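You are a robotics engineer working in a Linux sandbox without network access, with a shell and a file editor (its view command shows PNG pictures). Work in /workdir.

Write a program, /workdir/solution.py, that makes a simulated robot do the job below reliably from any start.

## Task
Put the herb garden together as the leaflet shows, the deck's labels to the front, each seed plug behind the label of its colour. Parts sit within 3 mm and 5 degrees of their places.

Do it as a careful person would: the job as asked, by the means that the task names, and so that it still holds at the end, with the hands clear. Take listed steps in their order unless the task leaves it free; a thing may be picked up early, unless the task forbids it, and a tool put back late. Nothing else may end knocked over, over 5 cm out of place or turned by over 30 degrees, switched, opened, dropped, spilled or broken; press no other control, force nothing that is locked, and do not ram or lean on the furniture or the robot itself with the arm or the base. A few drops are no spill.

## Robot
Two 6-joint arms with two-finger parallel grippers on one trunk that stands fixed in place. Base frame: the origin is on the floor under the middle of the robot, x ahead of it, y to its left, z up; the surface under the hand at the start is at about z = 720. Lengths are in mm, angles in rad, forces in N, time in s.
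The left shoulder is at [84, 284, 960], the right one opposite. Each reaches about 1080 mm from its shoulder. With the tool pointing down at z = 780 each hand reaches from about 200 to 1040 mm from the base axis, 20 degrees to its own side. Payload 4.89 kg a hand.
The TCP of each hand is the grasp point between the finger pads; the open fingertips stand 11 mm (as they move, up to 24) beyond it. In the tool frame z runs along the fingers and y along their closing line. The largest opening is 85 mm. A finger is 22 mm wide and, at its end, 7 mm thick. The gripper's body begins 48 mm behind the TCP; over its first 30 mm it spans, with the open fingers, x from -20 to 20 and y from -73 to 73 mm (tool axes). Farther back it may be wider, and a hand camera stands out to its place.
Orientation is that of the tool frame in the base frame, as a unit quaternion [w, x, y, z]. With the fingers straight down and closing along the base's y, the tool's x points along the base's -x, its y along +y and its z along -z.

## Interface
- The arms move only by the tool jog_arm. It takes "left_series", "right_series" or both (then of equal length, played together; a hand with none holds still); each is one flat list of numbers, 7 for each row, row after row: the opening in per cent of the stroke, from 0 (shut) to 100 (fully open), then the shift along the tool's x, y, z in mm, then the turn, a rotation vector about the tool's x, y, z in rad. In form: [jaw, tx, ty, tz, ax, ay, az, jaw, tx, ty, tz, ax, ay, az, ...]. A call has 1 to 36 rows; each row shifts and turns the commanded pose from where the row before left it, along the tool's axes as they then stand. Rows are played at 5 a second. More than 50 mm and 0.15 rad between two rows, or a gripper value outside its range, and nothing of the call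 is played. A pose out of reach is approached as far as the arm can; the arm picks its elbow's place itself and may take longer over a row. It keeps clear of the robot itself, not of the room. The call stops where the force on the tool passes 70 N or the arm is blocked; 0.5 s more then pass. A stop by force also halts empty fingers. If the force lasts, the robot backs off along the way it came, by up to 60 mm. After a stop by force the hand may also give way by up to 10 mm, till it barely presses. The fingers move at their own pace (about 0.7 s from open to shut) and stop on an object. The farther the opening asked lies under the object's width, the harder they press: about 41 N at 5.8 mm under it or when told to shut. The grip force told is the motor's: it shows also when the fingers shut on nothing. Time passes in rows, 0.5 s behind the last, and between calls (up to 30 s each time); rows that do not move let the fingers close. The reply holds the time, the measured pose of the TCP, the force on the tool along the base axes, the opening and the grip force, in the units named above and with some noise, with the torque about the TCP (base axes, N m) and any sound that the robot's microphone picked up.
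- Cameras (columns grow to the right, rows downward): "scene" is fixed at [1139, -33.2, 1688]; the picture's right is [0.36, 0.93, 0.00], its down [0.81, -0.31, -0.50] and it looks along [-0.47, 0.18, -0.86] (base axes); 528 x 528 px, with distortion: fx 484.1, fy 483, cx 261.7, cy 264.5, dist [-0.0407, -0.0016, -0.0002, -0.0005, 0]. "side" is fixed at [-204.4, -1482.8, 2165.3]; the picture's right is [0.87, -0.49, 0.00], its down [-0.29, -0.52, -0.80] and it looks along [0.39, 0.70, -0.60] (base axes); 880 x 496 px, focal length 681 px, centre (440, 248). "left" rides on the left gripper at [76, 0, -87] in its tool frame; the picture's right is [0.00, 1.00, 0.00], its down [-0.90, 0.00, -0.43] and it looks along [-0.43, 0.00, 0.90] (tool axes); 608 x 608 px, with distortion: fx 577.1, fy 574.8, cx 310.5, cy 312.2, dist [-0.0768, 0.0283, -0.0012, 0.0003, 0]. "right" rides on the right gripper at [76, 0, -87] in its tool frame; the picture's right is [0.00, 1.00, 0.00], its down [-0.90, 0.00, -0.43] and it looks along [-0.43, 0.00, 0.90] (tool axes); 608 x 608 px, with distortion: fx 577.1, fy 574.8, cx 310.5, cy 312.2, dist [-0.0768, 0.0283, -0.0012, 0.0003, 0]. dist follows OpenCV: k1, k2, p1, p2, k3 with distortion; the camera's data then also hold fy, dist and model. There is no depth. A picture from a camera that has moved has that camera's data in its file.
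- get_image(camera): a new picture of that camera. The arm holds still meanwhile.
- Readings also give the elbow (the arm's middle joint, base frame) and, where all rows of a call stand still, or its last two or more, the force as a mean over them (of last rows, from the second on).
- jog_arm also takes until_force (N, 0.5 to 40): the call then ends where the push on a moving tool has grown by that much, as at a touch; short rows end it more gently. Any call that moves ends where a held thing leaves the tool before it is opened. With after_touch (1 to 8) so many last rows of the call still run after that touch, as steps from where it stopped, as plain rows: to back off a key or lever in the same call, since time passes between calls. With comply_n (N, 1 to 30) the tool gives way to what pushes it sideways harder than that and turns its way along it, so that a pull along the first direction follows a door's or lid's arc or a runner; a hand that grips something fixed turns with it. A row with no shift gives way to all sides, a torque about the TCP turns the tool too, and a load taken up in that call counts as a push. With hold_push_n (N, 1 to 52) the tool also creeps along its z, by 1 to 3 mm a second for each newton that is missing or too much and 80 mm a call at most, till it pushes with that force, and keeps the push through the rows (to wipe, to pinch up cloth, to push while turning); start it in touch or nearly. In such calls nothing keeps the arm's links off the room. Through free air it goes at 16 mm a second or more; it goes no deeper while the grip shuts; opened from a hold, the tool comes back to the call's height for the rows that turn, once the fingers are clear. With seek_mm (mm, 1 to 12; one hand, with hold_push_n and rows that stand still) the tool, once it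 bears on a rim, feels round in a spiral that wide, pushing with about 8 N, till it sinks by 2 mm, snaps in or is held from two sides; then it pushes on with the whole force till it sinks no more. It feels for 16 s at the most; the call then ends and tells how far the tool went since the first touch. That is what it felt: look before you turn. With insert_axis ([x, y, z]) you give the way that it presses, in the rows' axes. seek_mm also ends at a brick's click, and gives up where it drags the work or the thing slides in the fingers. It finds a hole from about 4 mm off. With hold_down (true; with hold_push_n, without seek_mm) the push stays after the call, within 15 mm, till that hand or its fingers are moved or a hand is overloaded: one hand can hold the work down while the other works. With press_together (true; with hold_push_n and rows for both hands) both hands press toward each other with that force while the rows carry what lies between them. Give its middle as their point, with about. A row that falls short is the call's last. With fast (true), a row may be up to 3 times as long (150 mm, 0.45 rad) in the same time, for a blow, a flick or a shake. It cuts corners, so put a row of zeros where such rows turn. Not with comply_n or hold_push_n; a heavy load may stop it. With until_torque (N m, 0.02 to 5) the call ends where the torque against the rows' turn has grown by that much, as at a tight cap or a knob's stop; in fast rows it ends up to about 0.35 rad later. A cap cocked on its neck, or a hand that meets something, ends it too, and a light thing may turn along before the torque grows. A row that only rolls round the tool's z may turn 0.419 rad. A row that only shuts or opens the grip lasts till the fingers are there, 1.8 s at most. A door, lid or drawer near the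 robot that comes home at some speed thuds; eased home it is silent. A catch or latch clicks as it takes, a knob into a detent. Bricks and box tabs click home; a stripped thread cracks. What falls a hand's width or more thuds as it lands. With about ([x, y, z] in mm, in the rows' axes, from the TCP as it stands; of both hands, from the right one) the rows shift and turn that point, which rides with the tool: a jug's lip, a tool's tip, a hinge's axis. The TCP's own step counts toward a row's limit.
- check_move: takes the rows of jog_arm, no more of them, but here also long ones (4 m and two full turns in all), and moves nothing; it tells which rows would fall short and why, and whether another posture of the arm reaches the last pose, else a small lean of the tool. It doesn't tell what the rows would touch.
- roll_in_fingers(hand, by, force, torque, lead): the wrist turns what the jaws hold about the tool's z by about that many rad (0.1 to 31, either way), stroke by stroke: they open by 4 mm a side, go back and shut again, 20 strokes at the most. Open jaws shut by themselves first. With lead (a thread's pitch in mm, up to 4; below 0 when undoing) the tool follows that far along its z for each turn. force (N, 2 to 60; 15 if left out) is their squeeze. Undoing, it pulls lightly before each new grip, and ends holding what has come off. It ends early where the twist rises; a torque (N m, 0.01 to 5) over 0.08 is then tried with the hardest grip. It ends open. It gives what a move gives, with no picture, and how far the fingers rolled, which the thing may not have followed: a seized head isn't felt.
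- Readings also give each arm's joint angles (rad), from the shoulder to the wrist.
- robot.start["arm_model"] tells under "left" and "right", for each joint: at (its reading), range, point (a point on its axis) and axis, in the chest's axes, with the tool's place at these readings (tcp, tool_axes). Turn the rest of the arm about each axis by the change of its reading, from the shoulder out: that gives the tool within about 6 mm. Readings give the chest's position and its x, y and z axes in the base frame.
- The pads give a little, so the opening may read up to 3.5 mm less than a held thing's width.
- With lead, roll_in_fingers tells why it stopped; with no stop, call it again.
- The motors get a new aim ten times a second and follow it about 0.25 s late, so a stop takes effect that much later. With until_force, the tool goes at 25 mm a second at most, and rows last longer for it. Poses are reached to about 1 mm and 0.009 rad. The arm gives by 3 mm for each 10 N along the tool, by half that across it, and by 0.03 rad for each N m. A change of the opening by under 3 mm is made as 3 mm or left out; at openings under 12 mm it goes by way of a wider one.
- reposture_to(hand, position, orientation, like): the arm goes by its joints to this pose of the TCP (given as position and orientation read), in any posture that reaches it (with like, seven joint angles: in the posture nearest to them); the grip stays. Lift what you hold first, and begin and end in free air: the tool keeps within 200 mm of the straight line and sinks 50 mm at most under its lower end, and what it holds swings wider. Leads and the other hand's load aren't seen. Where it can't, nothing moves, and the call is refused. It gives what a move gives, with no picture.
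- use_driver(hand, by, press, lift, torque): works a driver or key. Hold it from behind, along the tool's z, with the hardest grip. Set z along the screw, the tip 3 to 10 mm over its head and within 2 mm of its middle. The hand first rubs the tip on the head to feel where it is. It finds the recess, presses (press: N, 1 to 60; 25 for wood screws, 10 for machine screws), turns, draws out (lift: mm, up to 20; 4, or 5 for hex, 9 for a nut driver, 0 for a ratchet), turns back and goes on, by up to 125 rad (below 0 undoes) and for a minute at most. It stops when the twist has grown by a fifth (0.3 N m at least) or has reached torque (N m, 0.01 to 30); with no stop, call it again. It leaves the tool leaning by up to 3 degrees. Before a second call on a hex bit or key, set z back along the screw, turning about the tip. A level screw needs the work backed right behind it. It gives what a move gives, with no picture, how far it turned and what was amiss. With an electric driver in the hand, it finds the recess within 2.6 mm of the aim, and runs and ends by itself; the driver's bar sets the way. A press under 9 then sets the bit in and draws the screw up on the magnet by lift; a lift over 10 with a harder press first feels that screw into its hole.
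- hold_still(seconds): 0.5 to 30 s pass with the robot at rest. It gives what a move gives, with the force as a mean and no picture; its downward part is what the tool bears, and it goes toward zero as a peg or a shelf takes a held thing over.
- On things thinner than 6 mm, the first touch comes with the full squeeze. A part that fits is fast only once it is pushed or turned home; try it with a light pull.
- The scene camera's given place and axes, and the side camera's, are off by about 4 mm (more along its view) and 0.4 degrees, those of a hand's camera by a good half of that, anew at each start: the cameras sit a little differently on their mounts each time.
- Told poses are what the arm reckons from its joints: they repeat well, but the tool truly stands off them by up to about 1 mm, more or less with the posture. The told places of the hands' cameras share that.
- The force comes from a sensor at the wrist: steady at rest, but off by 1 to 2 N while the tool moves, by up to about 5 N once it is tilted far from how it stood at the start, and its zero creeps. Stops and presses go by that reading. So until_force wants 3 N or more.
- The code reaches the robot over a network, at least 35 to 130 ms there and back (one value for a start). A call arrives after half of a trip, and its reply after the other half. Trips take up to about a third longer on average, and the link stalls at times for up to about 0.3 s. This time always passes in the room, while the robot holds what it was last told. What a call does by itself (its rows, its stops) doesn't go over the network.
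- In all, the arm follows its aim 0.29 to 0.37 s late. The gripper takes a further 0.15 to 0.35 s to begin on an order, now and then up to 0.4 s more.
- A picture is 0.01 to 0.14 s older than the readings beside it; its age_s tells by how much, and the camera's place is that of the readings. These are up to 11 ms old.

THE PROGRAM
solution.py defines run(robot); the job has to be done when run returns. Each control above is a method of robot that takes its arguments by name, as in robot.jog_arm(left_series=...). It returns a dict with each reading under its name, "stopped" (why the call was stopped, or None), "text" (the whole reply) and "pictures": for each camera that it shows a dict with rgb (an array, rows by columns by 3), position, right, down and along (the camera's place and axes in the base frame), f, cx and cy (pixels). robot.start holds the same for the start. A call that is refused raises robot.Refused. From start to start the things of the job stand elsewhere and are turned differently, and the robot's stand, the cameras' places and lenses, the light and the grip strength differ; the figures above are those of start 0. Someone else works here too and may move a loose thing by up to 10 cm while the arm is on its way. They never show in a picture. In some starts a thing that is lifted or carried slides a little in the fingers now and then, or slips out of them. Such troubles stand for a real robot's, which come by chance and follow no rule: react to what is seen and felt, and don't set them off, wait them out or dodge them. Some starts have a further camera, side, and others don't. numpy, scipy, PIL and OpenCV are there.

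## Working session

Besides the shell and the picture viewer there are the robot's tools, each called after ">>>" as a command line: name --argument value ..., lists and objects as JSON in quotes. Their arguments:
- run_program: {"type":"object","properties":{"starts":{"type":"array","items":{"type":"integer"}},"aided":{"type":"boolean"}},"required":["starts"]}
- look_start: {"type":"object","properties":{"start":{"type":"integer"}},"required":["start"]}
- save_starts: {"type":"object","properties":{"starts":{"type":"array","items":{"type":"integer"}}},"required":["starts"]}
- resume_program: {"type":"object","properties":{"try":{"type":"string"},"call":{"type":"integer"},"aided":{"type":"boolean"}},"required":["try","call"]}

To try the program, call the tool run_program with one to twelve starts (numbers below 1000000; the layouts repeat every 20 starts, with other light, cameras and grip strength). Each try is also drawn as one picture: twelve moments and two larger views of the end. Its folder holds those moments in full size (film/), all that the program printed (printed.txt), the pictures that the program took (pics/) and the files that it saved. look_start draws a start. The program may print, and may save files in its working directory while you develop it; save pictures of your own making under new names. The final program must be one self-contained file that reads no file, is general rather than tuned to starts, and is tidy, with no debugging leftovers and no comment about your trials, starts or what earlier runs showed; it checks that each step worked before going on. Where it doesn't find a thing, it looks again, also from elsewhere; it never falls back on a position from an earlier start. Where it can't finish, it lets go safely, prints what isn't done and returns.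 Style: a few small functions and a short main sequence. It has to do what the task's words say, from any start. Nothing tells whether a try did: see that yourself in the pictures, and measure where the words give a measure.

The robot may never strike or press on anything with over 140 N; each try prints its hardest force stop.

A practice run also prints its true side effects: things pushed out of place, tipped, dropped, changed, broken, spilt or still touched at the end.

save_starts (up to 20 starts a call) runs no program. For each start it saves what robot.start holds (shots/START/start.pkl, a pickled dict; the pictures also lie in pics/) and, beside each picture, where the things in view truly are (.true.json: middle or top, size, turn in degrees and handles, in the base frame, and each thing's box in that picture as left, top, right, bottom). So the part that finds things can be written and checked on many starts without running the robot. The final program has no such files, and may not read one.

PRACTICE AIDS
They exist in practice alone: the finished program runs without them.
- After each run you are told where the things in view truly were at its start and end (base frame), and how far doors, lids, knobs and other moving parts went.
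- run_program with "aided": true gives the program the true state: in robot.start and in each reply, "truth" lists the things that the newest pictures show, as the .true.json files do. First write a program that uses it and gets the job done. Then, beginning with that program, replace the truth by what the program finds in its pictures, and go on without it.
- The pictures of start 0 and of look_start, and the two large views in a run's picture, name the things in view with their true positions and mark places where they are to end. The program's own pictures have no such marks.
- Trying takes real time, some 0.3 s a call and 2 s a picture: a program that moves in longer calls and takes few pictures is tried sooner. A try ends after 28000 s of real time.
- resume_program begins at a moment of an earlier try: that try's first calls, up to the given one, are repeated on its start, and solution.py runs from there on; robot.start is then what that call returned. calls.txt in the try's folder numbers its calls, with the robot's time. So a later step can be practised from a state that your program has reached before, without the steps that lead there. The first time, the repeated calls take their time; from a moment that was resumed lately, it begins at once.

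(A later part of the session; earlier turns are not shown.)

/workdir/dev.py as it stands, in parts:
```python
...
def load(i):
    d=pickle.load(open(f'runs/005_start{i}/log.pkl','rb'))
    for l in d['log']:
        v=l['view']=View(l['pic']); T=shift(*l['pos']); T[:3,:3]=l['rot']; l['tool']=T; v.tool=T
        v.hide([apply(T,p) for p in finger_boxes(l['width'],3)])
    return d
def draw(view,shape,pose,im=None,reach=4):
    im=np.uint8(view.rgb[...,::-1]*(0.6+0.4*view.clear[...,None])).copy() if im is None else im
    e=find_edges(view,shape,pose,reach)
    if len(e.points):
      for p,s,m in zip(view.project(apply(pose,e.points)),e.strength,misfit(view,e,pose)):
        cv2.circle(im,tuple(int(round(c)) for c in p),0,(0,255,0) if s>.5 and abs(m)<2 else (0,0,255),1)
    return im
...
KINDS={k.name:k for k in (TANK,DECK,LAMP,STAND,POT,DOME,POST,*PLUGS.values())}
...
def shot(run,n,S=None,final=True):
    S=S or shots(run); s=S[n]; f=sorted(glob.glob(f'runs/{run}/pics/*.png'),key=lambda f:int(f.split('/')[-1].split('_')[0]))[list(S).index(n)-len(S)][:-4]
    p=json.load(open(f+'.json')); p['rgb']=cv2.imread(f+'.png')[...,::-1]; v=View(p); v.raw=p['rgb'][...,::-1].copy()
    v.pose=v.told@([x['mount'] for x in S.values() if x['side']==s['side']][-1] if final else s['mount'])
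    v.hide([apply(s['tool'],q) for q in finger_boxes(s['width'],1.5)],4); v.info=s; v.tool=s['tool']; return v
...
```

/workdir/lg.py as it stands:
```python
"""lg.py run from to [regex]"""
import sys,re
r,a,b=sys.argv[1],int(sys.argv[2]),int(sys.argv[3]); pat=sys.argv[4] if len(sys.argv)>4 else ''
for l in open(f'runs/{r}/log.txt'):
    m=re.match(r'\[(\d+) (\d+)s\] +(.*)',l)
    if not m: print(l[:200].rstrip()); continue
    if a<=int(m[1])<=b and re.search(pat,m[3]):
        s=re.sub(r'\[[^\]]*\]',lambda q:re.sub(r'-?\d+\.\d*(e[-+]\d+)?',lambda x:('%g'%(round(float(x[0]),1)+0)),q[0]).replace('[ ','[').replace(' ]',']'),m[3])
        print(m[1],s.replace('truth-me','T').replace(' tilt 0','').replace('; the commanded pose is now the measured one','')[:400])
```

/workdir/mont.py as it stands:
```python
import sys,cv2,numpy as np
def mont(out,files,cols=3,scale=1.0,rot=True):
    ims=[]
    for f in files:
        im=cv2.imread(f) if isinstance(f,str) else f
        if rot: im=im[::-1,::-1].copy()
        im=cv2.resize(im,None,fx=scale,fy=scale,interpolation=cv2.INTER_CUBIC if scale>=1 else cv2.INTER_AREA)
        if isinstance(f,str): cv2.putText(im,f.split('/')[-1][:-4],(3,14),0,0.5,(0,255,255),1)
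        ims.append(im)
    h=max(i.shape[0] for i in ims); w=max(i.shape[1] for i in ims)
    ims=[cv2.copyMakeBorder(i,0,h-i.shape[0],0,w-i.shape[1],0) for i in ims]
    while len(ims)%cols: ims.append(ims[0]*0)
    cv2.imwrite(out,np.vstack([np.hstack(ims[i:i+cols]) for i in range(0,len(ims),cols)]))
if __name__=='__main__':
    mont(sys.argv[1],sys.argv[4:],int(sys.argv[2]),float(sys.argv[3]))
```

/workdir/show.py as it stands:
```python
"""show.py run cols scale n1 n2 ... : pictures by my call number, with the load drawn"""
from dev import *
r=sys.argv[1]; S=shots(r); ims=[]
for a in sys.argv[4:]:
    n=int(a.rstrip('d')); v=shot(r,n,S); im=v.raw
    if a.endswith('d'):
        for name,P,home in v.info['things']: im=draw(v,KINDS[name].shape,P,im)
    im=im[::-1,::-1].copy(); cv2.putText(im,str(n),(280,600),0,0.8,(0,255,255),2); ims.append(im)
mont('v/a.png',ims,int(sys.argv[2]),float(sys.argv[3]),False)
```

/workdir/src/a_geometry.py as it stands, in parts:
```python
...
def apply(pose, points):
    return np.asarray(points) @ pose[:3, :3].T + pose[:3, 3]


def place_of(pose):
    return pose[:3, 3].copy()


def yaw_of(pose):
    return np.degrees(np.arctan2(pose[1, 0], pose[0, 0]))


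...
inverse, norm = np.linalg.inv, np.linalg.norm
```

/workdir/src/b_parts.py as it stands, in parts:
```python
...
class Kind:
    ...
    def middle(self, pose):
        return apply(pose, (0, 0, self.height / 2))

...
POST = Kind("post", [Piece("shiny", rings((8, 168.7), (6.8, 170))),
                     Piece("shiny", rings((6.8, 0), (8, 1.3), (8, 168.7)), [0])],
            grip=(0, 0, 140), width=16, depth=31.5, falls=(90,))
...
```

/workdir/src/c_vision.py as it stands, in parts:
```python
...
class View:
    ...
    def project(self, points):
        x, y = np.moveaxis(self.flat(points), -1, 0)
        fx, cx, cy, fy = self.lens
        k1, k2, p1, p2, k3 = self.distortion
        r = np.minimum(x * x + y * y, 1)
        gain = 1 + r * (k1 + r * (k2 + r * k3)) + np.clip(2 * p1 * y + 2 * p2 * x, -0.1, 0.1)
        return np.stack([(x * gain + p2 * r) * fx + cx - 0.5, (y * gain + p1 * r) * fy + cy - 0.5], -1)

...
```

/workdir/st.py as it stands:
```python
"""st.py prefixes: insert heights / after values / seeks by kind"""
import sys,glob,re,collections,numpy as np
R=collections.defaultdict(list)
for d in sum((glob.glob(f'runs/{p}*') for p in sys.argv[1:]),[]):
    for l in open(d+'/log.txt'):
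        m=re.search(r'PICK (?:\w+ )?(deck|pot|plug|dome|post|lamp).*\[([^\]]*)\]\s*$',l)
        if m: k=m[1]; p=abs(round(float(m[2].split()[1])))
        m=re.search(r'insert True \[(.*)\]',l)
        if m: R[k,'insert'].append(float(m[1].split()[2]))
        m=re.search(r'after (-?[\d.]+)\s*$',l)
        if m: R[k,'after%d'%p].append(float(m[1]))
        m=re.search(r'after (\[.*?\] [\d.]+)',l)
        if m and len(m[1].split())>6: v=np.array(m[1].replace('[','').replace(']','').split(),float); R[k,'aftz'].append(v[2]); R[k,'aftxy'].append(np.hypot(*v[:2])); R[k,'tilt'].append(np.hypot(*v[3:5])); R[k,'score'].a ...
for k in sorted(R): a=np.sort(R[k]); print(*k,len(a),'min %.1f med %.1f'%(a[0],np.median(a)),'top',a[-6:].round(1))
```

View /workdir/v/a.png

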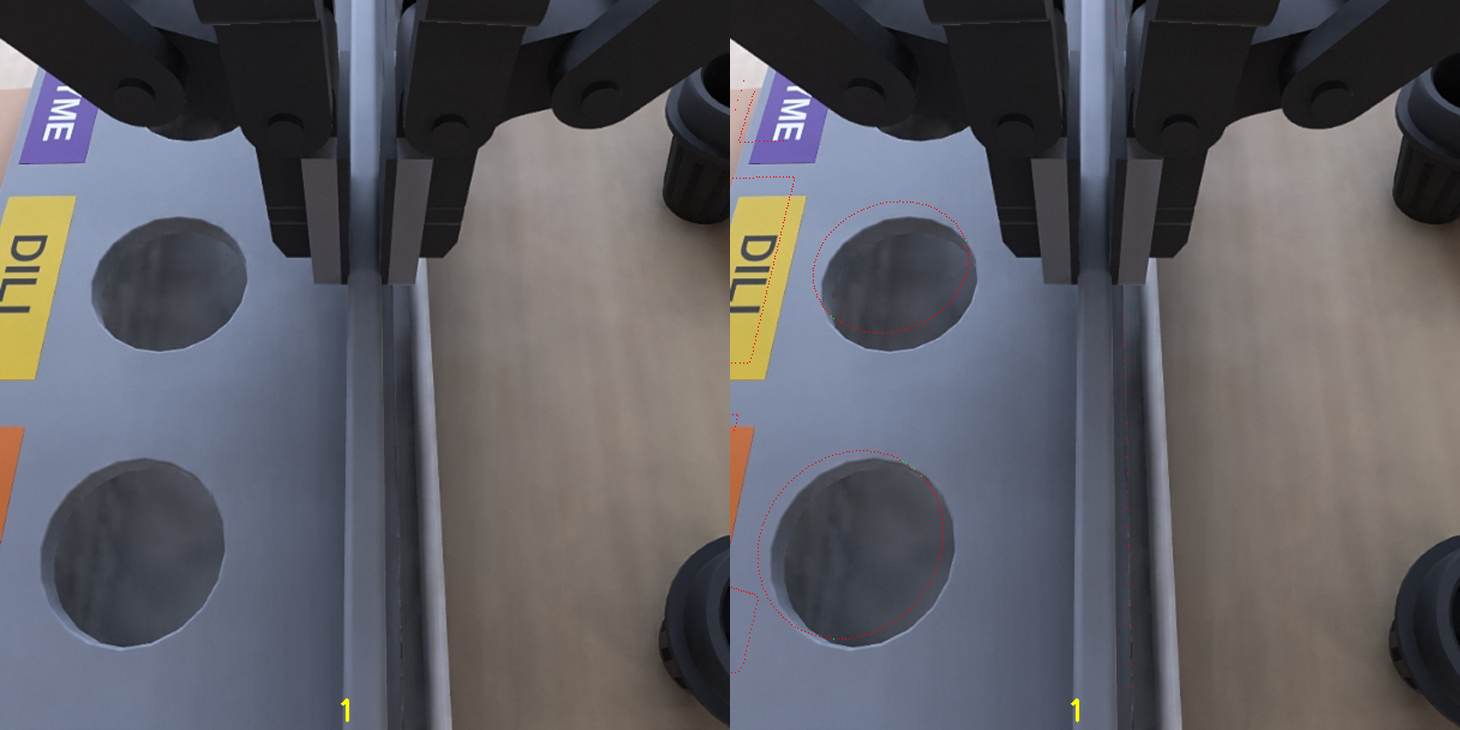

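```bash
cd /workdir; for s in 13 18; do echo == $s; python3 lg.py 020_start$s 0 9999 | awk '/PICK post/{f=1} f' | grep -v 'detect \(tank\|lamp\)' | cut -c1-140 | head -48; done
```

```text
== 13
373 PICK post left [641.3 317.6 724.5] [0 0 1] -0.08 [0 0 0]
377 see post [0.3 -0.1 0] 0.86 
380 hold [0 -0.4 -0.1 0.1 -0.1 0] 0.78 15.5 
382 hold [0 0.2 1.1 0 0 0] 0.74 15.5 
382 aim [-1.6 0.9 0 0 0 0] 1.0 31 T [-0.9 0.3 0] yaw 0.2
386 insert True [0.6 -0.4 0.7] 15.5
391 after 1.61
391 SNAP post
393 see post [0.1 -0.4 0] 0.85 other 0.86 1.0 
393 PICK post left [675 367.3 724.5] [0 0 1] -0.08 [0 0 0]
397 see post [0.4 0.2 0] 0.77 
400 hold [0 0.2 -1 -0.3 0.2 0] 0.87 15.5 
402 hold [0 0 0.1 0.1 -0.1 0] 0.63 15.5 
402 aim [0.3 1.1 0 0 0 0] 1.0 33 T [-1.9 0.6 0] yaw 0.2
406 insert True [0.3 -0.4 30.6] 15.5
407 SEEK [3.4 0.1 29.3] False
407 TROUBLE the post has not found its seat
416 see post [-0.2 -0.2 0] 0.2 other 0.38 0.0 
416 TROUBLE the post is no longer where it was
436 detect stand [0.9] [1]
436 posts [0 72 0 143]
436 detect post [0.7 0.7 0.6] [0 0 0]
436 borders 732.43 652.35 -544.63
436 SNAP survey
436 TROUBLE there is no room to take the post
454 detect stand [0.9] [1]
454 posts [0 70 0.1 100]
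454 detect post [0.7 0.6 0.6] [0 0 0]
454 borders 732.29 652.35 -544.63
454 SNAP survey
454 TROUBLE there is no room to take the post
472 detect stand [1] [1]
472 posts [0 124 0 97]
472 detect post [0.7 0.7 0.6] [0 0 0]
472 borders 731.94 655.37 -544.63
472 SNAP survey
472 TROUBLE there is no room to take the post
== 18
375 PICK post left [812.5 391.8 724.5] [0 0 1] -0.08 [0 0 0]
379 see post [1 -0.2 0] 0.83 
382 hold [0.2 -0.8 -1.6 -0.3 0.2 0] 0.84 16.0 
384 hold [0.1 0.2 0.1 0 -0.1 0] 0.82 16.0 
384 aim [-1.6 0.7 0 0 0 0] 1.0 31 T [0 -1 0] yaw 0.1
388 insert True [-0.5 0.5 30.9] 16.0
389 SEEK [-0.5 -1.6 28.8] False
389 TROUBLE the post has not found its seat
398 see post [-1.1 -0.6 0] 0.85 
398 PICK post left [811.4 391.2 724.5] [0 0 1] -0.08 [0 0 0]
402 see post [0.9 0 0] 0.77 
405 hold [0.2 -0.7 -1.4 -0.3 0.4 0] 0.91 16.0 
407 hold [0.2 0.3 0.2 0 -0.2 0] 0.78 16.0 
407 aim [0.2 0 0 0 0 0] 1.0 31 T [0 -0.8 0] yaw 0.1
411 insert True [0.9 -0.1 1.3] 16.0
416 after 1.03
416 SNAP post
418 see post [1.2 -0.4 0] 0.84 other 0.73 1.0 
418 PICK post left [808.2 331.9 724.5] [0 0 1] -0.08 [0 0 0]
422 see post [0.6 -0.3 0] 0.71 
425 hold [0.1 0 -1.4 -0.2 0.4 0] 0.76 16.0 
427 hold [0.3 0 0 0.1 -0.1 0] 0.89 16.0 
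427 aim [0.1 0.2 0 0 0 0] 1.0 34 T [-0.2 -0.7 0] yaw 0.1
431 insert True [0.2 0 1.3] 16.0
436 after 1.32
436 SNAP post
436 make room lamp [-35 0 0] [576.1 135.1 751.3 2.8 180 0]
438 see lamp [0.6 0.6 0] 1.0 
441 see lamp [1.8 0.8 0] 0.68 
447 see lamp [-0.6 -0.7 0] 1.0 
447 PICK lamp left [542.4 135.2 720] [0 0 1] -1.45 [-91.7 0 0]
451 see lamp [0.5 -1.5 0] 0.85 
454 hold [0.1 1.3 -1.3 0 -0.5 -0.2] 1.0 49.9 
456 hold [-0.2 0.1 0 0 0.1 -0.1] 1.0 49.9 
458 hold [-0.2 0.2 -0.4 0 -0.2 0.1] 1.0 49.9 
458 aim [-0.2 0.8 0 0 0 0.1] 0.85 78 T [-1 -0.8 0] yaw -0.0
462 insert True [0.5 -0.1 1.5] 49.9
466 aim [-1.2 -2.1 0 0 0 -0.1] 0.42 36 T [1.1 -2.1 0] yaw 0.0
466 after [0.1 -0.3 0 -1.2 0.4 -0.4] 0.96 
466 SNAP lamp
```

```bash
cd /workdir && sed -n 402,416p runs/020_start13/calls_full.txt | cut -c1-420 | sed 's/the commanded pose now lies on the row.s line, as far along as the tool got//'; sed -n 388,389p runs/020_start18/calls_full.txt | cut -c1-600; python3 show.py 020_start13 3 0.8 400d 402d 416d; python3 st.py 020 | tail -12
```

```text
402 get_image {'camera': 'left'} None | 
403 jog_arm {'left_series': 3} None | clock: 747.8 ; position: [536.6, -86.2, 988.8] ; wrist_force: [0.6, -0.6, -0.4] ; mean force: [0.47, 0.19, -0.61] ; torque: [0.08, 0.09, 0.01] ; width: 15.5 ; grasp_force: 25.4
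404 jog_arm {'left_series': 3, 'until_force': 8} None | clock: 750.1 ; position: [536.1, -84.8, 966.0] ; wrist_force: [0.4, 0.0, -0.6] ; mean force: [0.54, 0.31, -0.65] ; torque: [0.0, 0.07, 0.0] ; width: 15.5 ; grasp_force: 25.1
405 jog_arm {'left_series': 3, 'until_force': 8} None | clock: 751.6 ; position: [536.8, -86.3, 957.4] ; wrist_force: [0.1, 0.3, -0.5] ; mean force: [0.21, 0.29, -0.5] ; torque: [-0.03, 0.02, 0.0] ; width: 15.5 ; grasp_force: 24.8
406 jog_arm {'left_series': 19, 'until_force': 5} stopped in row 4 (left hand): the force on the tool changed by as much as was asked;  | clock: 753.1 ; position: [536.7, -86.2, 953.0] ; wrist_force: [0.1, 0.3, 0.5] ; torque: [-0.04, 0.02, 0.01] ; width: 15.5 ; grasp_force: 24.5 ; stopped in row 4 (left hand): the force on the tool changed by 
407 jog_arm {'left_series': 3, 'hold_push_n': 8, 'seek_mm': 3, 'insert_axis': [0.004628066143777788, 0.011765998900934205, 0.999920067942249]} None | clock: 770.5 ; position: [539.8, -85.7, 951.7] ; wrist_force: [0.0, 1.0, 7.9] ; mean force: [0.29, 0.66, 7.36] ; torque: [0.01, 0.1, 0.01] ; width: 15.5 ; grasp_force: 25.3 ; the left tool went since the first touch: [3.0, 0.6, -1.1]
408 jog_arm {'left_series': 18} None | clock: 775.1 ; position: [670.9, 368.8, 930.8] ; wrist_force: [0.7, 0.4, -0.7] ; mean force: [0.92, 0.59, -0.94] ; torque: [-0.06, 0.11, 0.0] ; width: 15.5 ; grasp_force: 24.8
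409 jog_arm {'left_series': 3, 'until_force': 8} None | clock: 776.6 ; position: [675.5, 366.9, 923.5] ; wrist_force: [0.1, 0.7, -0.5] ; mean force: [0.32, 0.39, -0.7] ; torque: [-0.08, 0.03, 0.0] ; width: 15.5 ; grasp_force: 25.0
410 jog_arm {'left_series': 16, 'until_force': 5} stopped in row 6 (left hand): the force on the tool changed by as much as was asked;  | clock: 778.4 ; position: [675.9, 367.0, 914.1] ; wrist_force: [0.5, 0.3, 0.3] ; torque: [-0.01, 0.07, 0.02] ; width: 15.5 ; grasp_force: 25.6 ; stopped in row 6 (left hand): the force on the tool changed by 
411 jog_arm {'left_series': 3} None | clock: 780.0 ; position: [675.9, 367.0, 914.1] ; wrist_force: [0.6, 0.2, 0.1] ; mean force: [0.54, 0.27, 0.02] ; torque: [-0.01, 0.1, 0.01] ; width: 24.8 ; grasp_force: 0.1
412 jog_arm {'left_series': 5} None | clock: 781.8 ; position: [675.5, 367.1, 994.3] ; wrist_force: [0.8, 0.4, -0.6] ; mean force: [0.24, 0.31, -0.26] ; torque: [-0.05, 0.11, 0.01] ; width: 24.8 ; grasp_force: 0.0
413 jog_arm {'left_series': 3} None | clock: 783.6 ; position: [675.6, 367.1, 994.2] ; wrist_force: [0.7, 0.4, -0.5] ; mean force: [0.78, 0.28, -0.59] ; torque: [-0.05, 0.1, -0.01] ; width: 33.6 ; grasp_force: 0.1
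414 jog_arm {'left_series': 5} None | clock: 785.4 ; position: [675.5, 367.0, 1074.0] ; wrist_force: [0.3, 0.2, -0.3] ; mean force: [0.09, 0.16, -0.24] ; torque: [-0.02, 0.05, 0.01] ; width: 33.6 ; grasp_force: 0.0
415 jog_arm {'left_series': 7} None | clock: 787.7 ; position: [675.3, 366.8, 979.3] ; wrist_force: [0.5, 0.4, -0.2] ; mean force: [0.85, 0.45, -0.3] ; torque: [-0.04, 0.08, 0.01] ; width: 29.6 ; grasp_force: 0.1
416 get_image {'camera': 'left'} None | 
388 jog_arm {'left_series': 20, 'until_force': 5} stopped in row 5 (left hand): the force on the tool changed by as much as was asked; the commanded pose now lies on the row's line, as far along as the tool got | clock: 683.7 ; position: [679.5, 284.2, 952.1] ; wrist_force: [0.2, 0.0, 0.6] ; torque: [0.03, -0.01, 0.01] ; width: 16.0 ; grasp_force: 16.8 ; stopped in row 5 (left hand): the force on the tool changed by as much as was asked; the commanded pose now lies on the row's line, as far along as the tool got
389 jog_arm {'left_series': 3, 'hold_push_n': 8, 'seek_mm': 3, 'insert_axis': [-0.007741974203421873, 0.004481142691386304, 0.9999599897973984]} None | clock: 700.9 ; position: [679.5, 282.2, 950.0] ; wrist_force: [1.3, 1.0, 8.2] ; mean force: [0.21, -0.06, 7.42] ; torque: [0.11, -0.04, 0.0] ; width: 16.0 ; grasp_force: 17.1 ; the left tool went since the first touch: [0.0, -1.9, -2.2]
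lamp aftz 6 min -1.0 med -0.4 top [-1.  -0.7 -0.6 -0.2 -0.   0.2]
lamp insert 6 min -0.8 med 0.6 top [-0.8 -0.3 -0.2  1.3  1.5  8.6]
lamp score 6 min 9.6 med 9.8 top [ 9.6  9.7  9.8  9.8 10.  10. ]
lamp tilt 6 min 0.6 med 1.1 top [0.6 0.6 1.  1.2 1.4 1.5]
plug after0 48 min -0.3 med 0.2 top [0.5 0.7 0.7 0.8 0.8 0.9]
plug after15 1 min 0.7 med 0.7 top [0.7]
plug insert 49 min -2.2 med -0.6 top [0.2 0.3 0.3 0.4 0.4 0.5]
post after0 14 min 0.8 med 1.2 top [1.3 1.4 1.4 1.4 1.6 1.6]
post insert 16 min 0.1 med 0.8 top [ 1.1  1.3  1.3  1.3 30.6 30.9]
pot after0 48 min 0.2 med 0.6 top [1.2 1.2 1.2 1.2 1.2 1.4]
pot after15 2 min 0.8 med 0.9 top [0.8 1. ]
pot insert 50 min -1.6 med -0.3 top [0.6 0.7 0.8 0.8 1.  1. ]
```

View /workdir/v/a.png

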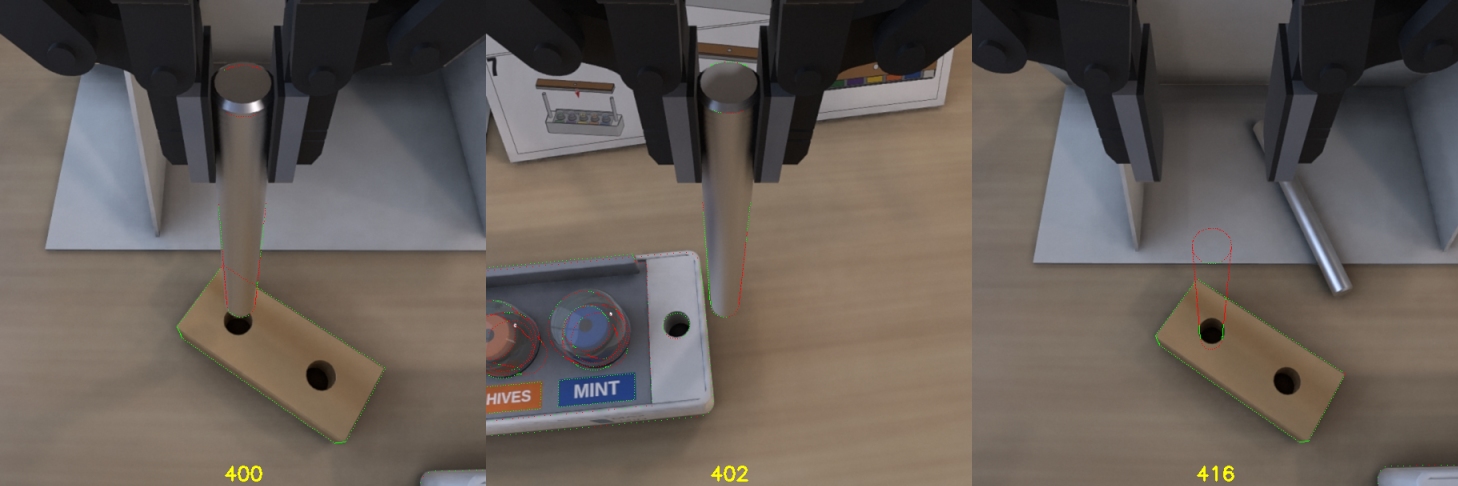

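```bash
cd /workdir; grep -l "left the tool\|slipped" runs/0*/log.txt | while read f; do echo $f; grep -B3 "TROUBLE.*\(left the tool\|slipped\)" $f | grep "PICK\|TROUBLE" | cut -c1-150; done; echo; python3 lg.py 020_start19 0 9999 | awk '/left the tool/{f=1} f' | grep -v 'detect \(tank\|lamp\|stand\)\|posts\|SNAP surv' | cut -c1-140 | head -48
```

```text
runs/016_start6/log.txt
[452 755s] PICK lamp left [490.33 27.04 720. ] -2.8 [-89.99 0. 0. ]
[460 769s] TROUBLE the left hand was stopped on its way: stopped in row 5 (left hand): the held thing left the tool; the commanded pose is now the mea
runs/017_start4/log.txt
[296 500s] TROUBLE the right hand did not get to its goal (stopped in row 13 (right hand): the held thing left the tool; the commanded pose is now the
runs/019_start11/log.txt
[46 88s] PICK deck left [567.43 486.41 720. ] [0. 0. 1.] -1.19 [6.14 0. 0. ]
[52 98s] TROUBLE the left hand did not get to its goal (stopped in row 5 (left hand): the held thing left the tool; the commanded pose is now the meas
runs/020_start19/log.txt
[358 657s] PICK dome right [ 787.15 -300.11 720. ] [0. 0. 1.] -0.08 [0. 0. 0.]
[366 671s] TROUBLE the right hand did not get to its goal (stopped in row 8 (right hand): the held thing left the tool; the commanded pose is now the 
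runs/020_start2/log.txt
[46 83s] PICK deck left [520.44 434.25 720. ] [0. 0. 1.] -0.06 [-8.57 0. -0. ]
[52 92s] TROUBLE the left hand did not get to its goal (stopped in row 4 (left hand): the held thing left the tool; the commanded pose is now the meas
[346 630s] PICK yellow plug right [618.01 26.07 732.53] [-0.01 -1. -0. ] -8.84 [-90.48 -50. -0. ]
[352 640s] TROUBLE the right hand did not get to its goal (stopped in row 6 (right hand): the held thing left the tool; the commanded pose is now the 

366 TROUBLE the right hand did not get to its goal (stopped in row 8 (right hand): the held thing left the tool)
385 detect dome [1 0.7 0.6 0.6] [1 1 1 -1]
385 borders 882.54 700.67 -490.27
388 see dome [0.3 -0.6 0] 0.6 other 0.6 1.0 T [-0.7 -1.4 -0.5]
388 PICK dome right [652.7 -415.6 720] [0 0 1] -0.08 [0 0 0]
392 see dome [-0.6 0 0] 0.91 T [-0.1 -1.4 -0.5]
395 hold [0 1 0.6 0 0 0] 0.99 42.0 T [-1.2 -1.4 0.3]
397 hold [-0.2 -0.6 -0.2 0 0 0] 0.76 41.6 T [0.3 -2.1 0] tilt 1
397 aim [-0.3 0.8 0 0 0 -0.1] 1.0 439 T [-0.7 -1.3 0] yaw -0.0
401 insert True [-0.3 0.7 -0.3] 41.6
406 after -1.02
406 SNAP dome
409 see dome [-3 -1.5 0] 0.3 other 0.4 0.0 T [429.7 -258.9 71.5]
409 TROUBLE the dome is no longer where it was
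429 detect dome [0.8 0.8 0.6] [1 0 0]
429 borders 852.08 700.67 -490.27
431 see dome [2.8 1.2 0] 0.41 other 0.69 0.0 T [0.4 -1.8 3.5] tilt 90
431 TROUBLE there is no room to take the dome
451 detect dome [0.8 0.7 0.6] [1 1 1]
451 borders 851.74 700.67 -490.27
453 see dome [0.5 -0.1 0] 0.48 other 0.6 0.0 T [0.5 -1.9 3.5] tilt 90
453 PICK dome left [768.5 52.9 720] [0 0 1] -5.99 [0 0 0]
457 see dome [0.6 -0.7 0] 0.34 T [-0.1 -1.2 3.5] tilt 90
457 TROUBLE the dome is no longer where it was
477 detect dome [0.7 0.7 0.7] [1 1 1]
477 borders 855.04 700.67 -490.27
479 see dome [1.8 0.3 0] 0.54 other 0.6 0.0 T [0.3 -2 3.5] tilt 90
479 PICK dome left [768.7 53 720] [0 0 1] -6.25 [0 0 0]
483 see dome [-0.8 0.1 0] 0.35 T [1.1 -2.1 3.5] tilt 90
483 TROUBLE the dome is no longer where it was
503 detect dome [0.8 0.8 0.6] [1 0 -1]
503 borders 851.91 700.67 -490.27
505 see dome [-0.7 -0.3 0] 0.44 other 0.61 0.0 T [0.6 -2.5 3.5] tilt 90
505 TROUBLE there is no room to take the dome
```

```bash
cd /workdir && python3 show.py 020_start19 3 0.8 431 453 457; sed -n 362,367p runs/020_start19/calls_full.txt | cut -c1-420; ls runs/020_start19 runs/020_start19/film
```

```text
362 get_image {'camera': 'right'} None | 
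363 jog_arm {'right_series': 3} None | clock: 666.1 ; position: [787.6, -301.0, 756.2] ; wrist_force: [0.2, 0.6, 0.3] ; mean force: [0.18, 0.48, 0.2] ; torque: [-0.09, 0.04, 0.03] ; width: 41.1 ; grasp_force: 35.1
364 jog_arm {'right_series': 6} None | clock: 668.1 ; position: [787.7, -300.5, 815.9] ; wrist_force: [0.3, 0.3, -0.5] ; mean force: [0.11, 0.27, -0.4] ; torque: [-0.04, 0.05, 0.01] ; width: 41.1 ; grasp_force: 35.3
365 get_image {'camera': 'right'} None | 
366 jog_arm {'right_series': 13} stopped in row 8 (right hand): the held thing left the tool; the commanded pose is now the measured one | clock: 671.1 ; position: [717.1, -21.1, 879.4] ; wrist_force: [-0.1, 0.4, 0.0] ; torque: [-0.03, -0.01, 0.02] ; width: 31.7 ; grasp_force: 0.1 ; heard: thud ; stopped in row 8 (right hand): the held thing left the tool; the commanded pose is now the measured one
367 jog_arm {'right_series': 3} None | clock: 672.6 ; position: [717.2, -21.7, 879.1] ; wrist_force: [0.2, 0.4, 0.1] ; mean force: [0.11, 0.33, 0.06] ; torque: [-0.04, 0.04, 0.0] ; width: 40.5 ; grasp_force: 0.1
runs/020_start19:
calls.txt
calls_full.txt
film
film.png
log.txt
pics
printed.txt
solution.py
state.pkl

runs/020_start19/film:
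00_0s.png
01_37s.png
02_74s.png
03_117s.png
04_170s.png
05_243s.png
06_304s.png
07_425s.png
08_589s.png
09_733s.png
10_857s.png
11_969s.png
```

View /workdir/v/a.png

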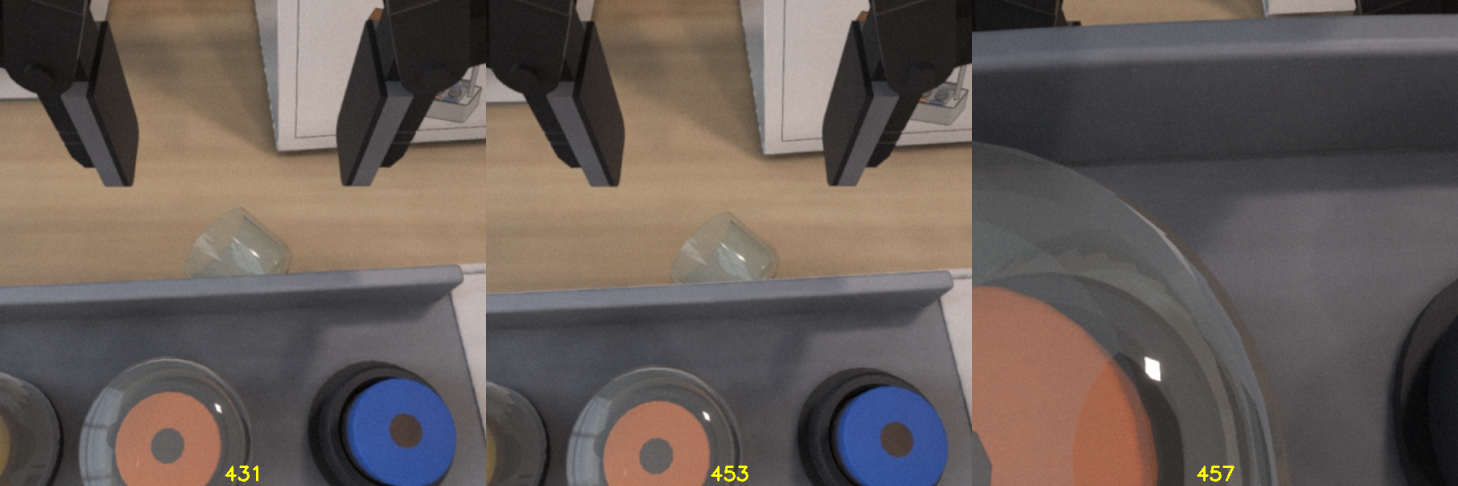

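```bash
cd /workdir; python3 lg.py 020_start2 0 9999 'blue|TROUBLE' | tail -12 | cut -c1-140;  python3 lg.py 020_start0 0 9999 'post|TROUBLE' | tail -22 | cut -c1-140; python3 lg.py 020_start7 0 9999 'post|TROUBLE' | grep -v '^[0-9]* posts' | tail -40 | cut -c1-140
```

```text
489 see blue plug [11.3 9.5 0] 0.33 T [-5.4 -11.2 -0.4] tilt 90
489 TROUBLE the blue plug is no longer where it was
508 detect blue plug [1] [0]
511 see blue plug [0 0.1 0] 1.0 T [1.4 -0.1 -0.4] tilt 90
511 PICK blue plug right [447.7 -301.7 732.4] [-0.2 -1 0] -9.52 [76.7 40 0]
515 see blue plug [-3.8 -8.8 0] 0.16 T [4.1 9 -0.4] tilt 90
515 TROUBLE the blue plug is no longer where it was
534 detect blue plug [1] [0]
537 see blue plug [0.3 0 0] 1.0 T [1.3 -0.1 -0.4] tilt 90
537 PICK blue plug right [447.7 -301.7 732.4] [-0.2 -1 0] -9.78 [76.7 40 0]
541 see blue plug [11.4 19.9 0] 0.25 T [-7.6 -20.7 -0.4] tilt 90
541 TROUBLE the blue plug is no longer where it was
516 PICK post left [833.8 483.9 724.5] [0 0 1] -0.08 [0 0 0]
520 see post [0.1 0 0] 0.84 
534 SNAP post
534 TROUBLE there is no room to take the post
536 TROUBLE there is no room to take the post
554 posts [0 87 0.1 88]
554 detect post [0.9 0.8 0.7] [0 0 0]
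556 see post [-2.7 -1.7 0] 0.54 other 0.44 1.0 
556 PICK post left [357.6 -125.9 728] [1 0.2 0] -7.77 [-166.4 40 0]
560 see post [3.1 0.5 0] 0.83 
563 ASIDE post [524.7 -37.3 720.1] [0 -50 0] [0 0 1] 67.63
571 see post [0.7 -0.9 0] 0.68 other 0.76 1.0 
571 PICK post left [525.4 -38.3 720.1] [0 0 1] -0.08 [0 0 0]
575 see post [0.3 -0.2 0] 0.82 
580 DROPPED post [523.9 -82]
580 TROUBLE test drop post
600 posts [0 98 0.3 93]
600 detect post [1 0.8 0.7] [0 0 0]
600 TROUBLE there is no room to take the post
618 posts [0 92 0.2 94]
618 detect post [1 0.8 0.6] [0 0 0]
618 TROUBLE there is no room to take the post
351 TROUBLE test drop blue plug
476 TROUBLE test drop dome
540 see post [-0.9 -0.6 0] 0.87 
540 PICK post left [728.9 404.4 724.5] [0 0 1] -0.08 [0 0 0]
544 see post [0.2 -0.2 0] 0.91 
549 DROPPED post [580 395.4]
549 TROUBLE test drop post
569 detect post [1 0.6 0.6] [0 0 0]
571 see post [-0.1 -0.3 0] 0.9 
571 PICK post left [739 345.3 724.5] [0 0 1] -0.08 [0 0 0]
575 see post [0.4 -0.2 0] 0.77 
589 SNAP post
591 see post [0.7 -0.7 0] 0.64 other 0.47 1.0 
591 PICK post left [578 390.3 728] [-0.8 -0.5 0] -5.52 [31.3 40 0]
595 see post [-0.8 0.6 0] 0.77 
598 ASIDE post [445 -173.2 720.1] [0 -50.2 0] [0 0 1] 64.72
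605 see post [1.5 2.2 0] 0.56 other 0.85 1.0 
605 PICK post left [446.4 -172.8 720] [0 0 1] -0.08 [0 0 0]
609 see post [0.1 -0.2 0] 0.77 
614 DROPPED post [700 -84.6]
614 TROUBLE test drop post
634 detect post [0.8 0.6 0.6] [0 0 0]
634 TROUBLE there is no room to take the post
652 detect post [0.7 0.6 0.6] [0 0 0]
652 TROUBLE there is no room to take the post
670 detect post [0.7 0.6] [0 0]
670 TROUBLE there is no room to take the post
688 detect post [0.6 0.6 0.6] [0 0 0]
690 see post [1.3 1.7 0] 0.52 other 0.42 1.0 
690 PICK post left [740.7 -79.7 728] [-1 -0.2 0] -17.19 [11.2 0 0]
694 see post [-30.3 -5.6 0] 0.5 
697 ASIDE post [600 -209.6 728.3] [0 0.1 0] [-1 0 0] 84.0
705 see post [-7.7 5.1 0] 0.79 other 0.79 1.0 
705 PICK post right [592.3 -204.5 728.3] [-1 0 0] -5.63 [1.7 40 0]
709 see post [-2.5 1.2 0] 0.86 
712 ASIDE post [445 -174.6 720] [0 -50.1 0] [0 0 1] 66.31
719 see post [1.5 -0.9 0] 0.81 other 0.8 1.0 
719 PICK post right [446.5 -175.5 720] [0 0 1] -0.08 [0 0 0]
723 see post [0.1 0 0] 0.68 
737 SNAP post
```

```bash
cd /workdir && python3 show.py 020_start2 2 0.7 511d 515d && cp v/a.png v/b.png && python3 show.py 020_start0 3 0.7 556d 560d 571d && cat dev.py t25.py t23.py
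```

```text
import pickle,glob,sys,time
for f in sorted(glob.glob('src/*.py')): exec(compile(open(f).read(),f,'exec'))
from mont import mont
np.set_printoptions(precision=2,suppress=True,linewidth=200)
def load(i):
    d=pickle.load(open(f'runs/005_start{i}/log.pkl','rb'))
    for l in d['log']:
        v=l['view']=View(l['pic']); T=shift(*l['pos']); T[:3,:3]=l['rot']; l['tool']=T; v.tool=T
        v.hide([apply(T,p) for p in finger_boxes(l['width'],3)])
    return d
def draw(view,shape,pose,im=None,reach=4):
    im=np.uint8(view.rgb[...,::-1]*(0.6+0.4*view.clear[...,None])).copy() if im is None else im
    e=find_edges(view,shape,pose,reach)
    if len(e.points):
      for p,s,m in zip(view.project(apply(pose,e.points)),e.strength,misfit(view,e,pose)):
        cv2.circle(im,tuple(int(round(c)) for c in p),0,(0,255,0) if s>.5 and abs(m)<2 else (0,0,255),1)
    return im
def dimfit(make,p0,cases,spread,prior=None,reach=4,it=4):
    """cases: list of (views,pose,extra). global dims fit w/ per-case pose marginalised"""
    p=np.array(p0,float); poses=[c[1] for c in cases]; spread=np.array(spread,float); fr=np.flatnonzero(spread)
    for k in range(it):
        H=np.eye(len(p))*0.1; g=np.zeros(len(p)); sc=[]
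        for j,(vs,P0,ex) in enumerate(cases):
            sh=make(p,ex); f=fit(vs,sh,P0,spread,10); P=poses[j]=f.pose; sc.append(f.score); Js=[];rs=[];ws=[]
            for v in vs:
                e=find_edges(v,sh,P,reach)
                if not len(e.points): continue
                r=misfit(v,e,P); J=[]
                base=v.project(apply(P,e.points))
                def dist(s2):
                    o=np.zeros(len(r))
                    for ix in set(e.piece):
                        W=apply(P,s2[ix].points); c=W[hull_of(v.flat(W)*1000)]; c=np.vstack([c,c[:1]]); c=np.vstack([np.linspace(a,b,max(1,int(norm(a-b)/4)),endpoint=False) for a,b in zip(c,c[1:])])
                        poly=np.float32(v.project(c))
                        for n in np.flatnonzero(e.piece==ix): o[n]=cv2.pointPolygonTest(poly,tuple(map(float,base[n])),True)
                    return o
                d0=dist(sh)
                for u in np.eye(len(p)): J.append((dist(make(p+0.3*u,ex))-d0)/0.3)
                F=shift(*place_of(P))
                for u in np.eye(6)[fr]: J.append((misfit(v,e,F@nudge(0.01*u)@inverse(F)@P)-r)/0.01)
                Js.append(np.array(J)); rs.append(r); ws.append(e.strength/(1+(r/1.5)**2)**2/4)
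            if not Js: continue
            J=np.hstack(Js); r=np.concatenate(rs); w=np.concatenate(ws); A=(J*w)@J.T; b=(J*w)@r; n=len(p)
            st=np.r_[place_of(P)-place_of(P0),0,0,0][fr]; b[n:]+=st/spread[fr]**2
            C=A[:n,n:]@inverse(A[n:,n:]+np.diag(spread[fr]**-2.)); H+=A[:n,:n]-C@A[n:,:n]; g+=b[:n]-C@b[n:]
        p-=np.linalg.solve(H,g); print(p,'score %.2f'%np.mean(sc))
    return p,poses
def loadcal(i):
    cal=pickle.load(open('cal.pkl','rb')); d=load(i)
    for l in d['log']: l['view'].pose=l['view'].told@nudge(cal[i,l['side']])
    return d
import json
KINDS={k.name:k for k in (TANK,DECK,LAMP,STAND,POT,DOME,POST,*PLUGS.values())}
def log(*a): print(*a)
def p6(T): return np.r_[place_of(T), np.degrees(cv2.Rodrigues(T[:3, :3])[0].ravel())]
def shots(run): return pickle.load(open(f'runs/{run}/state.pkl','rb'))[1]
def shot(run,n,S=None,final=True):
    S=S or shots(run); s=S[n]; f=sorted(glob.glob(f'runs/{run}/pics/*.png'),key=lambda f:int(f.split('/')[-1].split('_')[0]))[list(S).index(n)-len(S)][:-4]
    p=json.load(open(f+'.json')); p['rgb']=cv2.imread(f+'.png')[...,::-1]; v=View(p); v.raw=p['rgb'][...,::-1].copy()
    v.pose=v.told@([x['mount'] for x in S.values() if x['side']==s['side']][-1] if final else s['mount'])
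    v.hide([apply(s['tool'],q) for q in finger_boxes(s['width'],1.5)],4); v.info=s; v.tool=s['tool']; return v
def plane(v,P,rx,ry,res,grid=5,gain=1.3):
    X,Y=np.meshgrid(np.arange(rx[0],rx[1],res),np.arange(ry[1],ry[0],-res))
    m=np.float32(v.project(apply(P,np.stack([X,Y,0*X],-1)))); im=cv2.remap(v.raw,m[...,0],m[...,1],cv2.INTER_CUBIC)
    im=(255*(im/255.)**(1/gain)).astype(np.uint8); ov=im.copy()
    xs=range(int(np.ceil(rx[0]/grid))*grid,int(rx[1]),grid); ys=range(int(np.ceil(ry[0]/grid))*grid,int(ry[1]),grid)
    for x in xs: u=int(round((x-rx[0])/res)); cv2.line(ov,(u,0),(u,9999),(0,255,255),1)
    for y in ys: u=int(round((ry[1]-y)/res)); cv2.line(ov,(0,u),(9999,u),(0,255,255),1)
    im=cv2.addWeighted(im,0.8,ov,0.2,0)
    for x in xs: cv2.putText(im,str(x),(int((x-rx[0])/res)+1,10),0,0.35,(0,0,255),1)
    for y in ys: cv2.putText(im,str(y),(1,int((ry[1]-y)/res)-1),0,0.35,(0,0,255),1)
    return im
# offline: every survey of these runs against the truth; prints what is missed or false
from dev import *
import dev
class R: pass
SC={}
def lg(tag,*a):
    if tag=='detect': SC[a[0]]=','.join('%d%s'%(100*x,'' if u>.9 else 'L' if u>-.5 else 'I') for x,u in zip(a[1],a[2]))
dev.log=lg
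def surveys(r):
    S=shots(r); ns=list(S); L=open(f'runs/{r}/log.txt').read(); import re
    for n in sorted({int(x) for x in re.findall(r'\[(\d+) \d+s\] detect tank',L)}):
        if n>60: yield n,S,ns[ns.index(n)-7:ns.index(n)+1]
if __name__=='__main__':
  for r in sys.argv[1:]:
    for n,S,ns in surveys(r):
        ro=R(); ro.start=pickle.load(open('shots/0/start.pkl','rb')); b=Bench(ro)
        b.things=[Thing(KINDS[a],P,h) for a,P,h in S[n]['things'] if h is not None]; b.tank=b.things[0]
        kinds=[k for k,_ in LEAFLET][len(b.things)-1:]; t0=time.time(); SC.clear()
        b.take_stock([shot(r,m,S) for m in ns],kinds,3)
        T={tuple(t['centre']):t for m in ns for t in S[m]['truth'] if t.get('tilt',0)>30 and 720<t['centre'][2]<760}
        out=[]
        for c,t in T.items():
            me=min((x for x in b.things if x.kind.name.split()[-1] in t['name']),key=lambda x:norm(x.kind.middle(x.pose)-c)); d=norm(me.kind.middle(me.pose)-c)
            out.append('%s%d:%s'%(t['name'][-4:],t['tilt'],'MISS' if d>15 else '%d/%d'%(np.degrees(np.arccos(me.pose[2,2].clip(-1,1))),np.degrees(np.arctan2(me.pose[1,2],me.pose[0,2])))))
        print(r[9:],n,*out,'|',SC.get('pot'),'|',SC.get('dome'),'|',SC.get('post'),*[np.int32(POST.middle(t.pose)[:2]) for t in b.loose(POST) if lying(t.pose)],'%.0fs'%(time.time()-t0),flush=True)
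# offline: calibration stations on 20 layouts, righting plans
from dev import *
import dev
class R: pass
dev.log=lambda *a:None
rng=np.random.default_rng(0)
for i in range(20):
    r=R(); r.start=pickle.load(open(f'shots/{i}/start.pkl','rb')); b=Bench(r)
    T=json.load(open(glob.glob(f'shots/{i}/pics/*scene.true.json')[0])); T=T if isinstance(T,list) else T['things']
    t=[x for x in T if 'tank' in x['name']]
    if not t: print(i,'no tank'); continue
    t=t[0]; b.set_tank(shift(*t['centre'][:2],720)@turn(z=t['yaw'])); b.back,b.wall,b.edge=t['centre'][0]+200,610,-590
    out=[]
    for h in b.hands:
        out+=[[int(min(h.slack(camera_over(apply(b.tank.pose,(x,0,70)),d,y),b.wall) for y,d in ((-60, 280), (-60, 160), (0, 160), (60, 160), (60, 280)))) for x in SOCKETS]]
    P=b.tank.pose@turn(z=180*(yaw_of(b.tank.pose)>0))
    out+=[[int(b.right.slack(camera_over(apply(P,(109,-50,35)),280,0,p),565)) for p in (0,20)]]
    for x in T:
        k=POT if 'pot' in x['name'] else DOME if 'dome' in x['name'] else PLUGS['blue'] if 'plug' in x['name'] else None
        if k: b.things.append(Thing(k,shift(*x['centre'][:2],720)))
    t0=time.time()
    def sd(bench,hand,pose): hand.load.pose=shift(*hand.load.kind.middle(pose)[:2])@hand.load.kind.on_table(pose); out.append('>%d,%d,%d'%(*place_of(pose)[:2],hand.angles(pose@inverse(hand.hold))[0])); hand.load=None
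    dev.set_down=sd
    for th in rng.choice(b.things[1:],2,replace=False):
        k=th.kind; th.pose=shift(*place_of(th.pose)[:2])@turn(z=rng.uniform(0,360))@k.rests[rng.integers(1,3)]; out.append('|'+k.name[-4:])
        for n in range(5):
            if upright(th.pose): break
            h=max(b.hands,key=lambda h:plan_grasp(b,h,th,np.eye(4)).merit); m,g=plan_grasp(b,h,th,np.eye(4))
            if g is None: out.append('NONE'); break
            out.append('%s%d/%d'%(h.side[0].upper(),*h.angles(g)[:2].round())); h.pose,h.load,h.hold=g,th,inverse(g)@th.pose; set_aside(b,h)
    print(i,*out[3:],'%.0fs'%(time.time()-t0))
```

View /workdir/v/b.png

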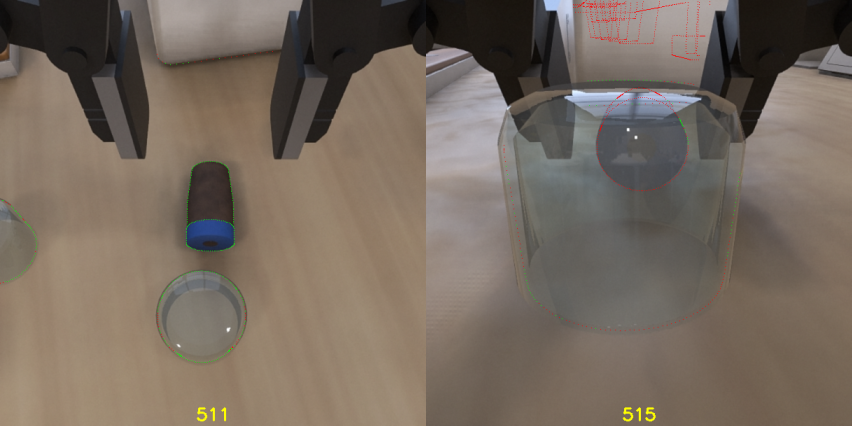

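View /workdir/v/a.png

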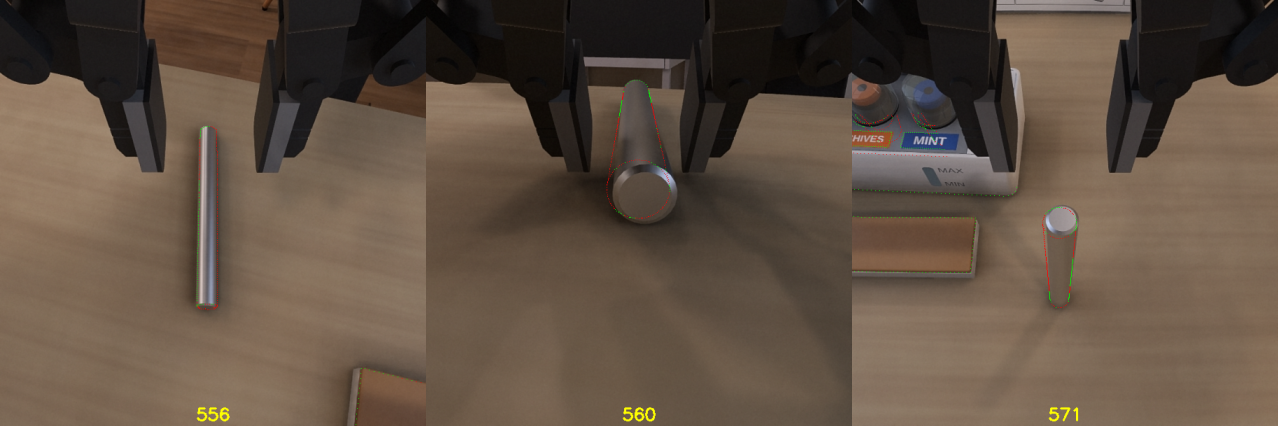

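```bash
cd /workdir && cat > t28.py <<'EOF'
from dev import *
ims=[]
for r,n in (('020_start0',618),('020_start7',652),('020_start13',454)):
    SN,S=pickle.load(open(f'runs/{r}/state.pkl','rb')); d=SN[n]
    for name,P,home in d['things']:
        if name in('tank','lamp','stand') or name=='post' and home is None: print(r,name,place_of(P),apply(P,(0,0,170)) if name=='post' else yaw_of(P),d['back'])
    P=[P for name,P,home in d['things'] if name=='post' and home is None][0]
    ns=list(S); ns=ns[ns.index(n)-7:ns.index(n)+1]; vs=[shot(r,m,S) for m in ns]
    v=min(vs,key=lambda v:norm(v.project(POST.middle(P))-(304,200))); im=v.raw
    for name,Q,home in d['things']:
        if home is None: im=draw(v,KINDS[name].shape,Q,im)
    ims.append(im[::-1,::-1].copy())
mont('v/a.png',ims,3,0.8,False)
EOF
python3 t28.py
```

```text
020_start0 tank [679.08 181.93 720.  ] -92.64790121746911 885.0446581171599
020_start0 lamp [567.41 217.25 720.  ] 89.923341406305 885.0446581171599
020_start0 stand [830.01 454.04 720.  ] 83.61124421778048 885.0446581171599
020_start0 post [283.15 519.67 728.  ] [113.16 517.96 728.  ] 885.0446581171599
020_start7 tank [545.81  64.92 720.  ] -94.55375215268496 787.1815509864159
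020_start7 lamp [359.23  16.07 720.  ] 76.2728697701195 787.1815509864159
020_start7 stand [734.58 374.59 720.  ] 100.26816397865703 787.1815509864159
020_start7 post [ 784.45 -243.87  728.  ] [ 774.19 -413.56  728.  ] 787.1815509864159
020_start13 tank [535.84  76.61 720.  ] -90.19235382699705 732.2904435628479
020_start13 lamp [312.01  36.82 720.  ] 94.44454737024094 732.2904435628479
020_start13 stand [658.09 341.75 720.  ] 55.954071433009524 732.2904435628479
020_start13 post [742.95 449.75 728.  ] [742.26 279.75 728.  ] 732.2904435628479
```

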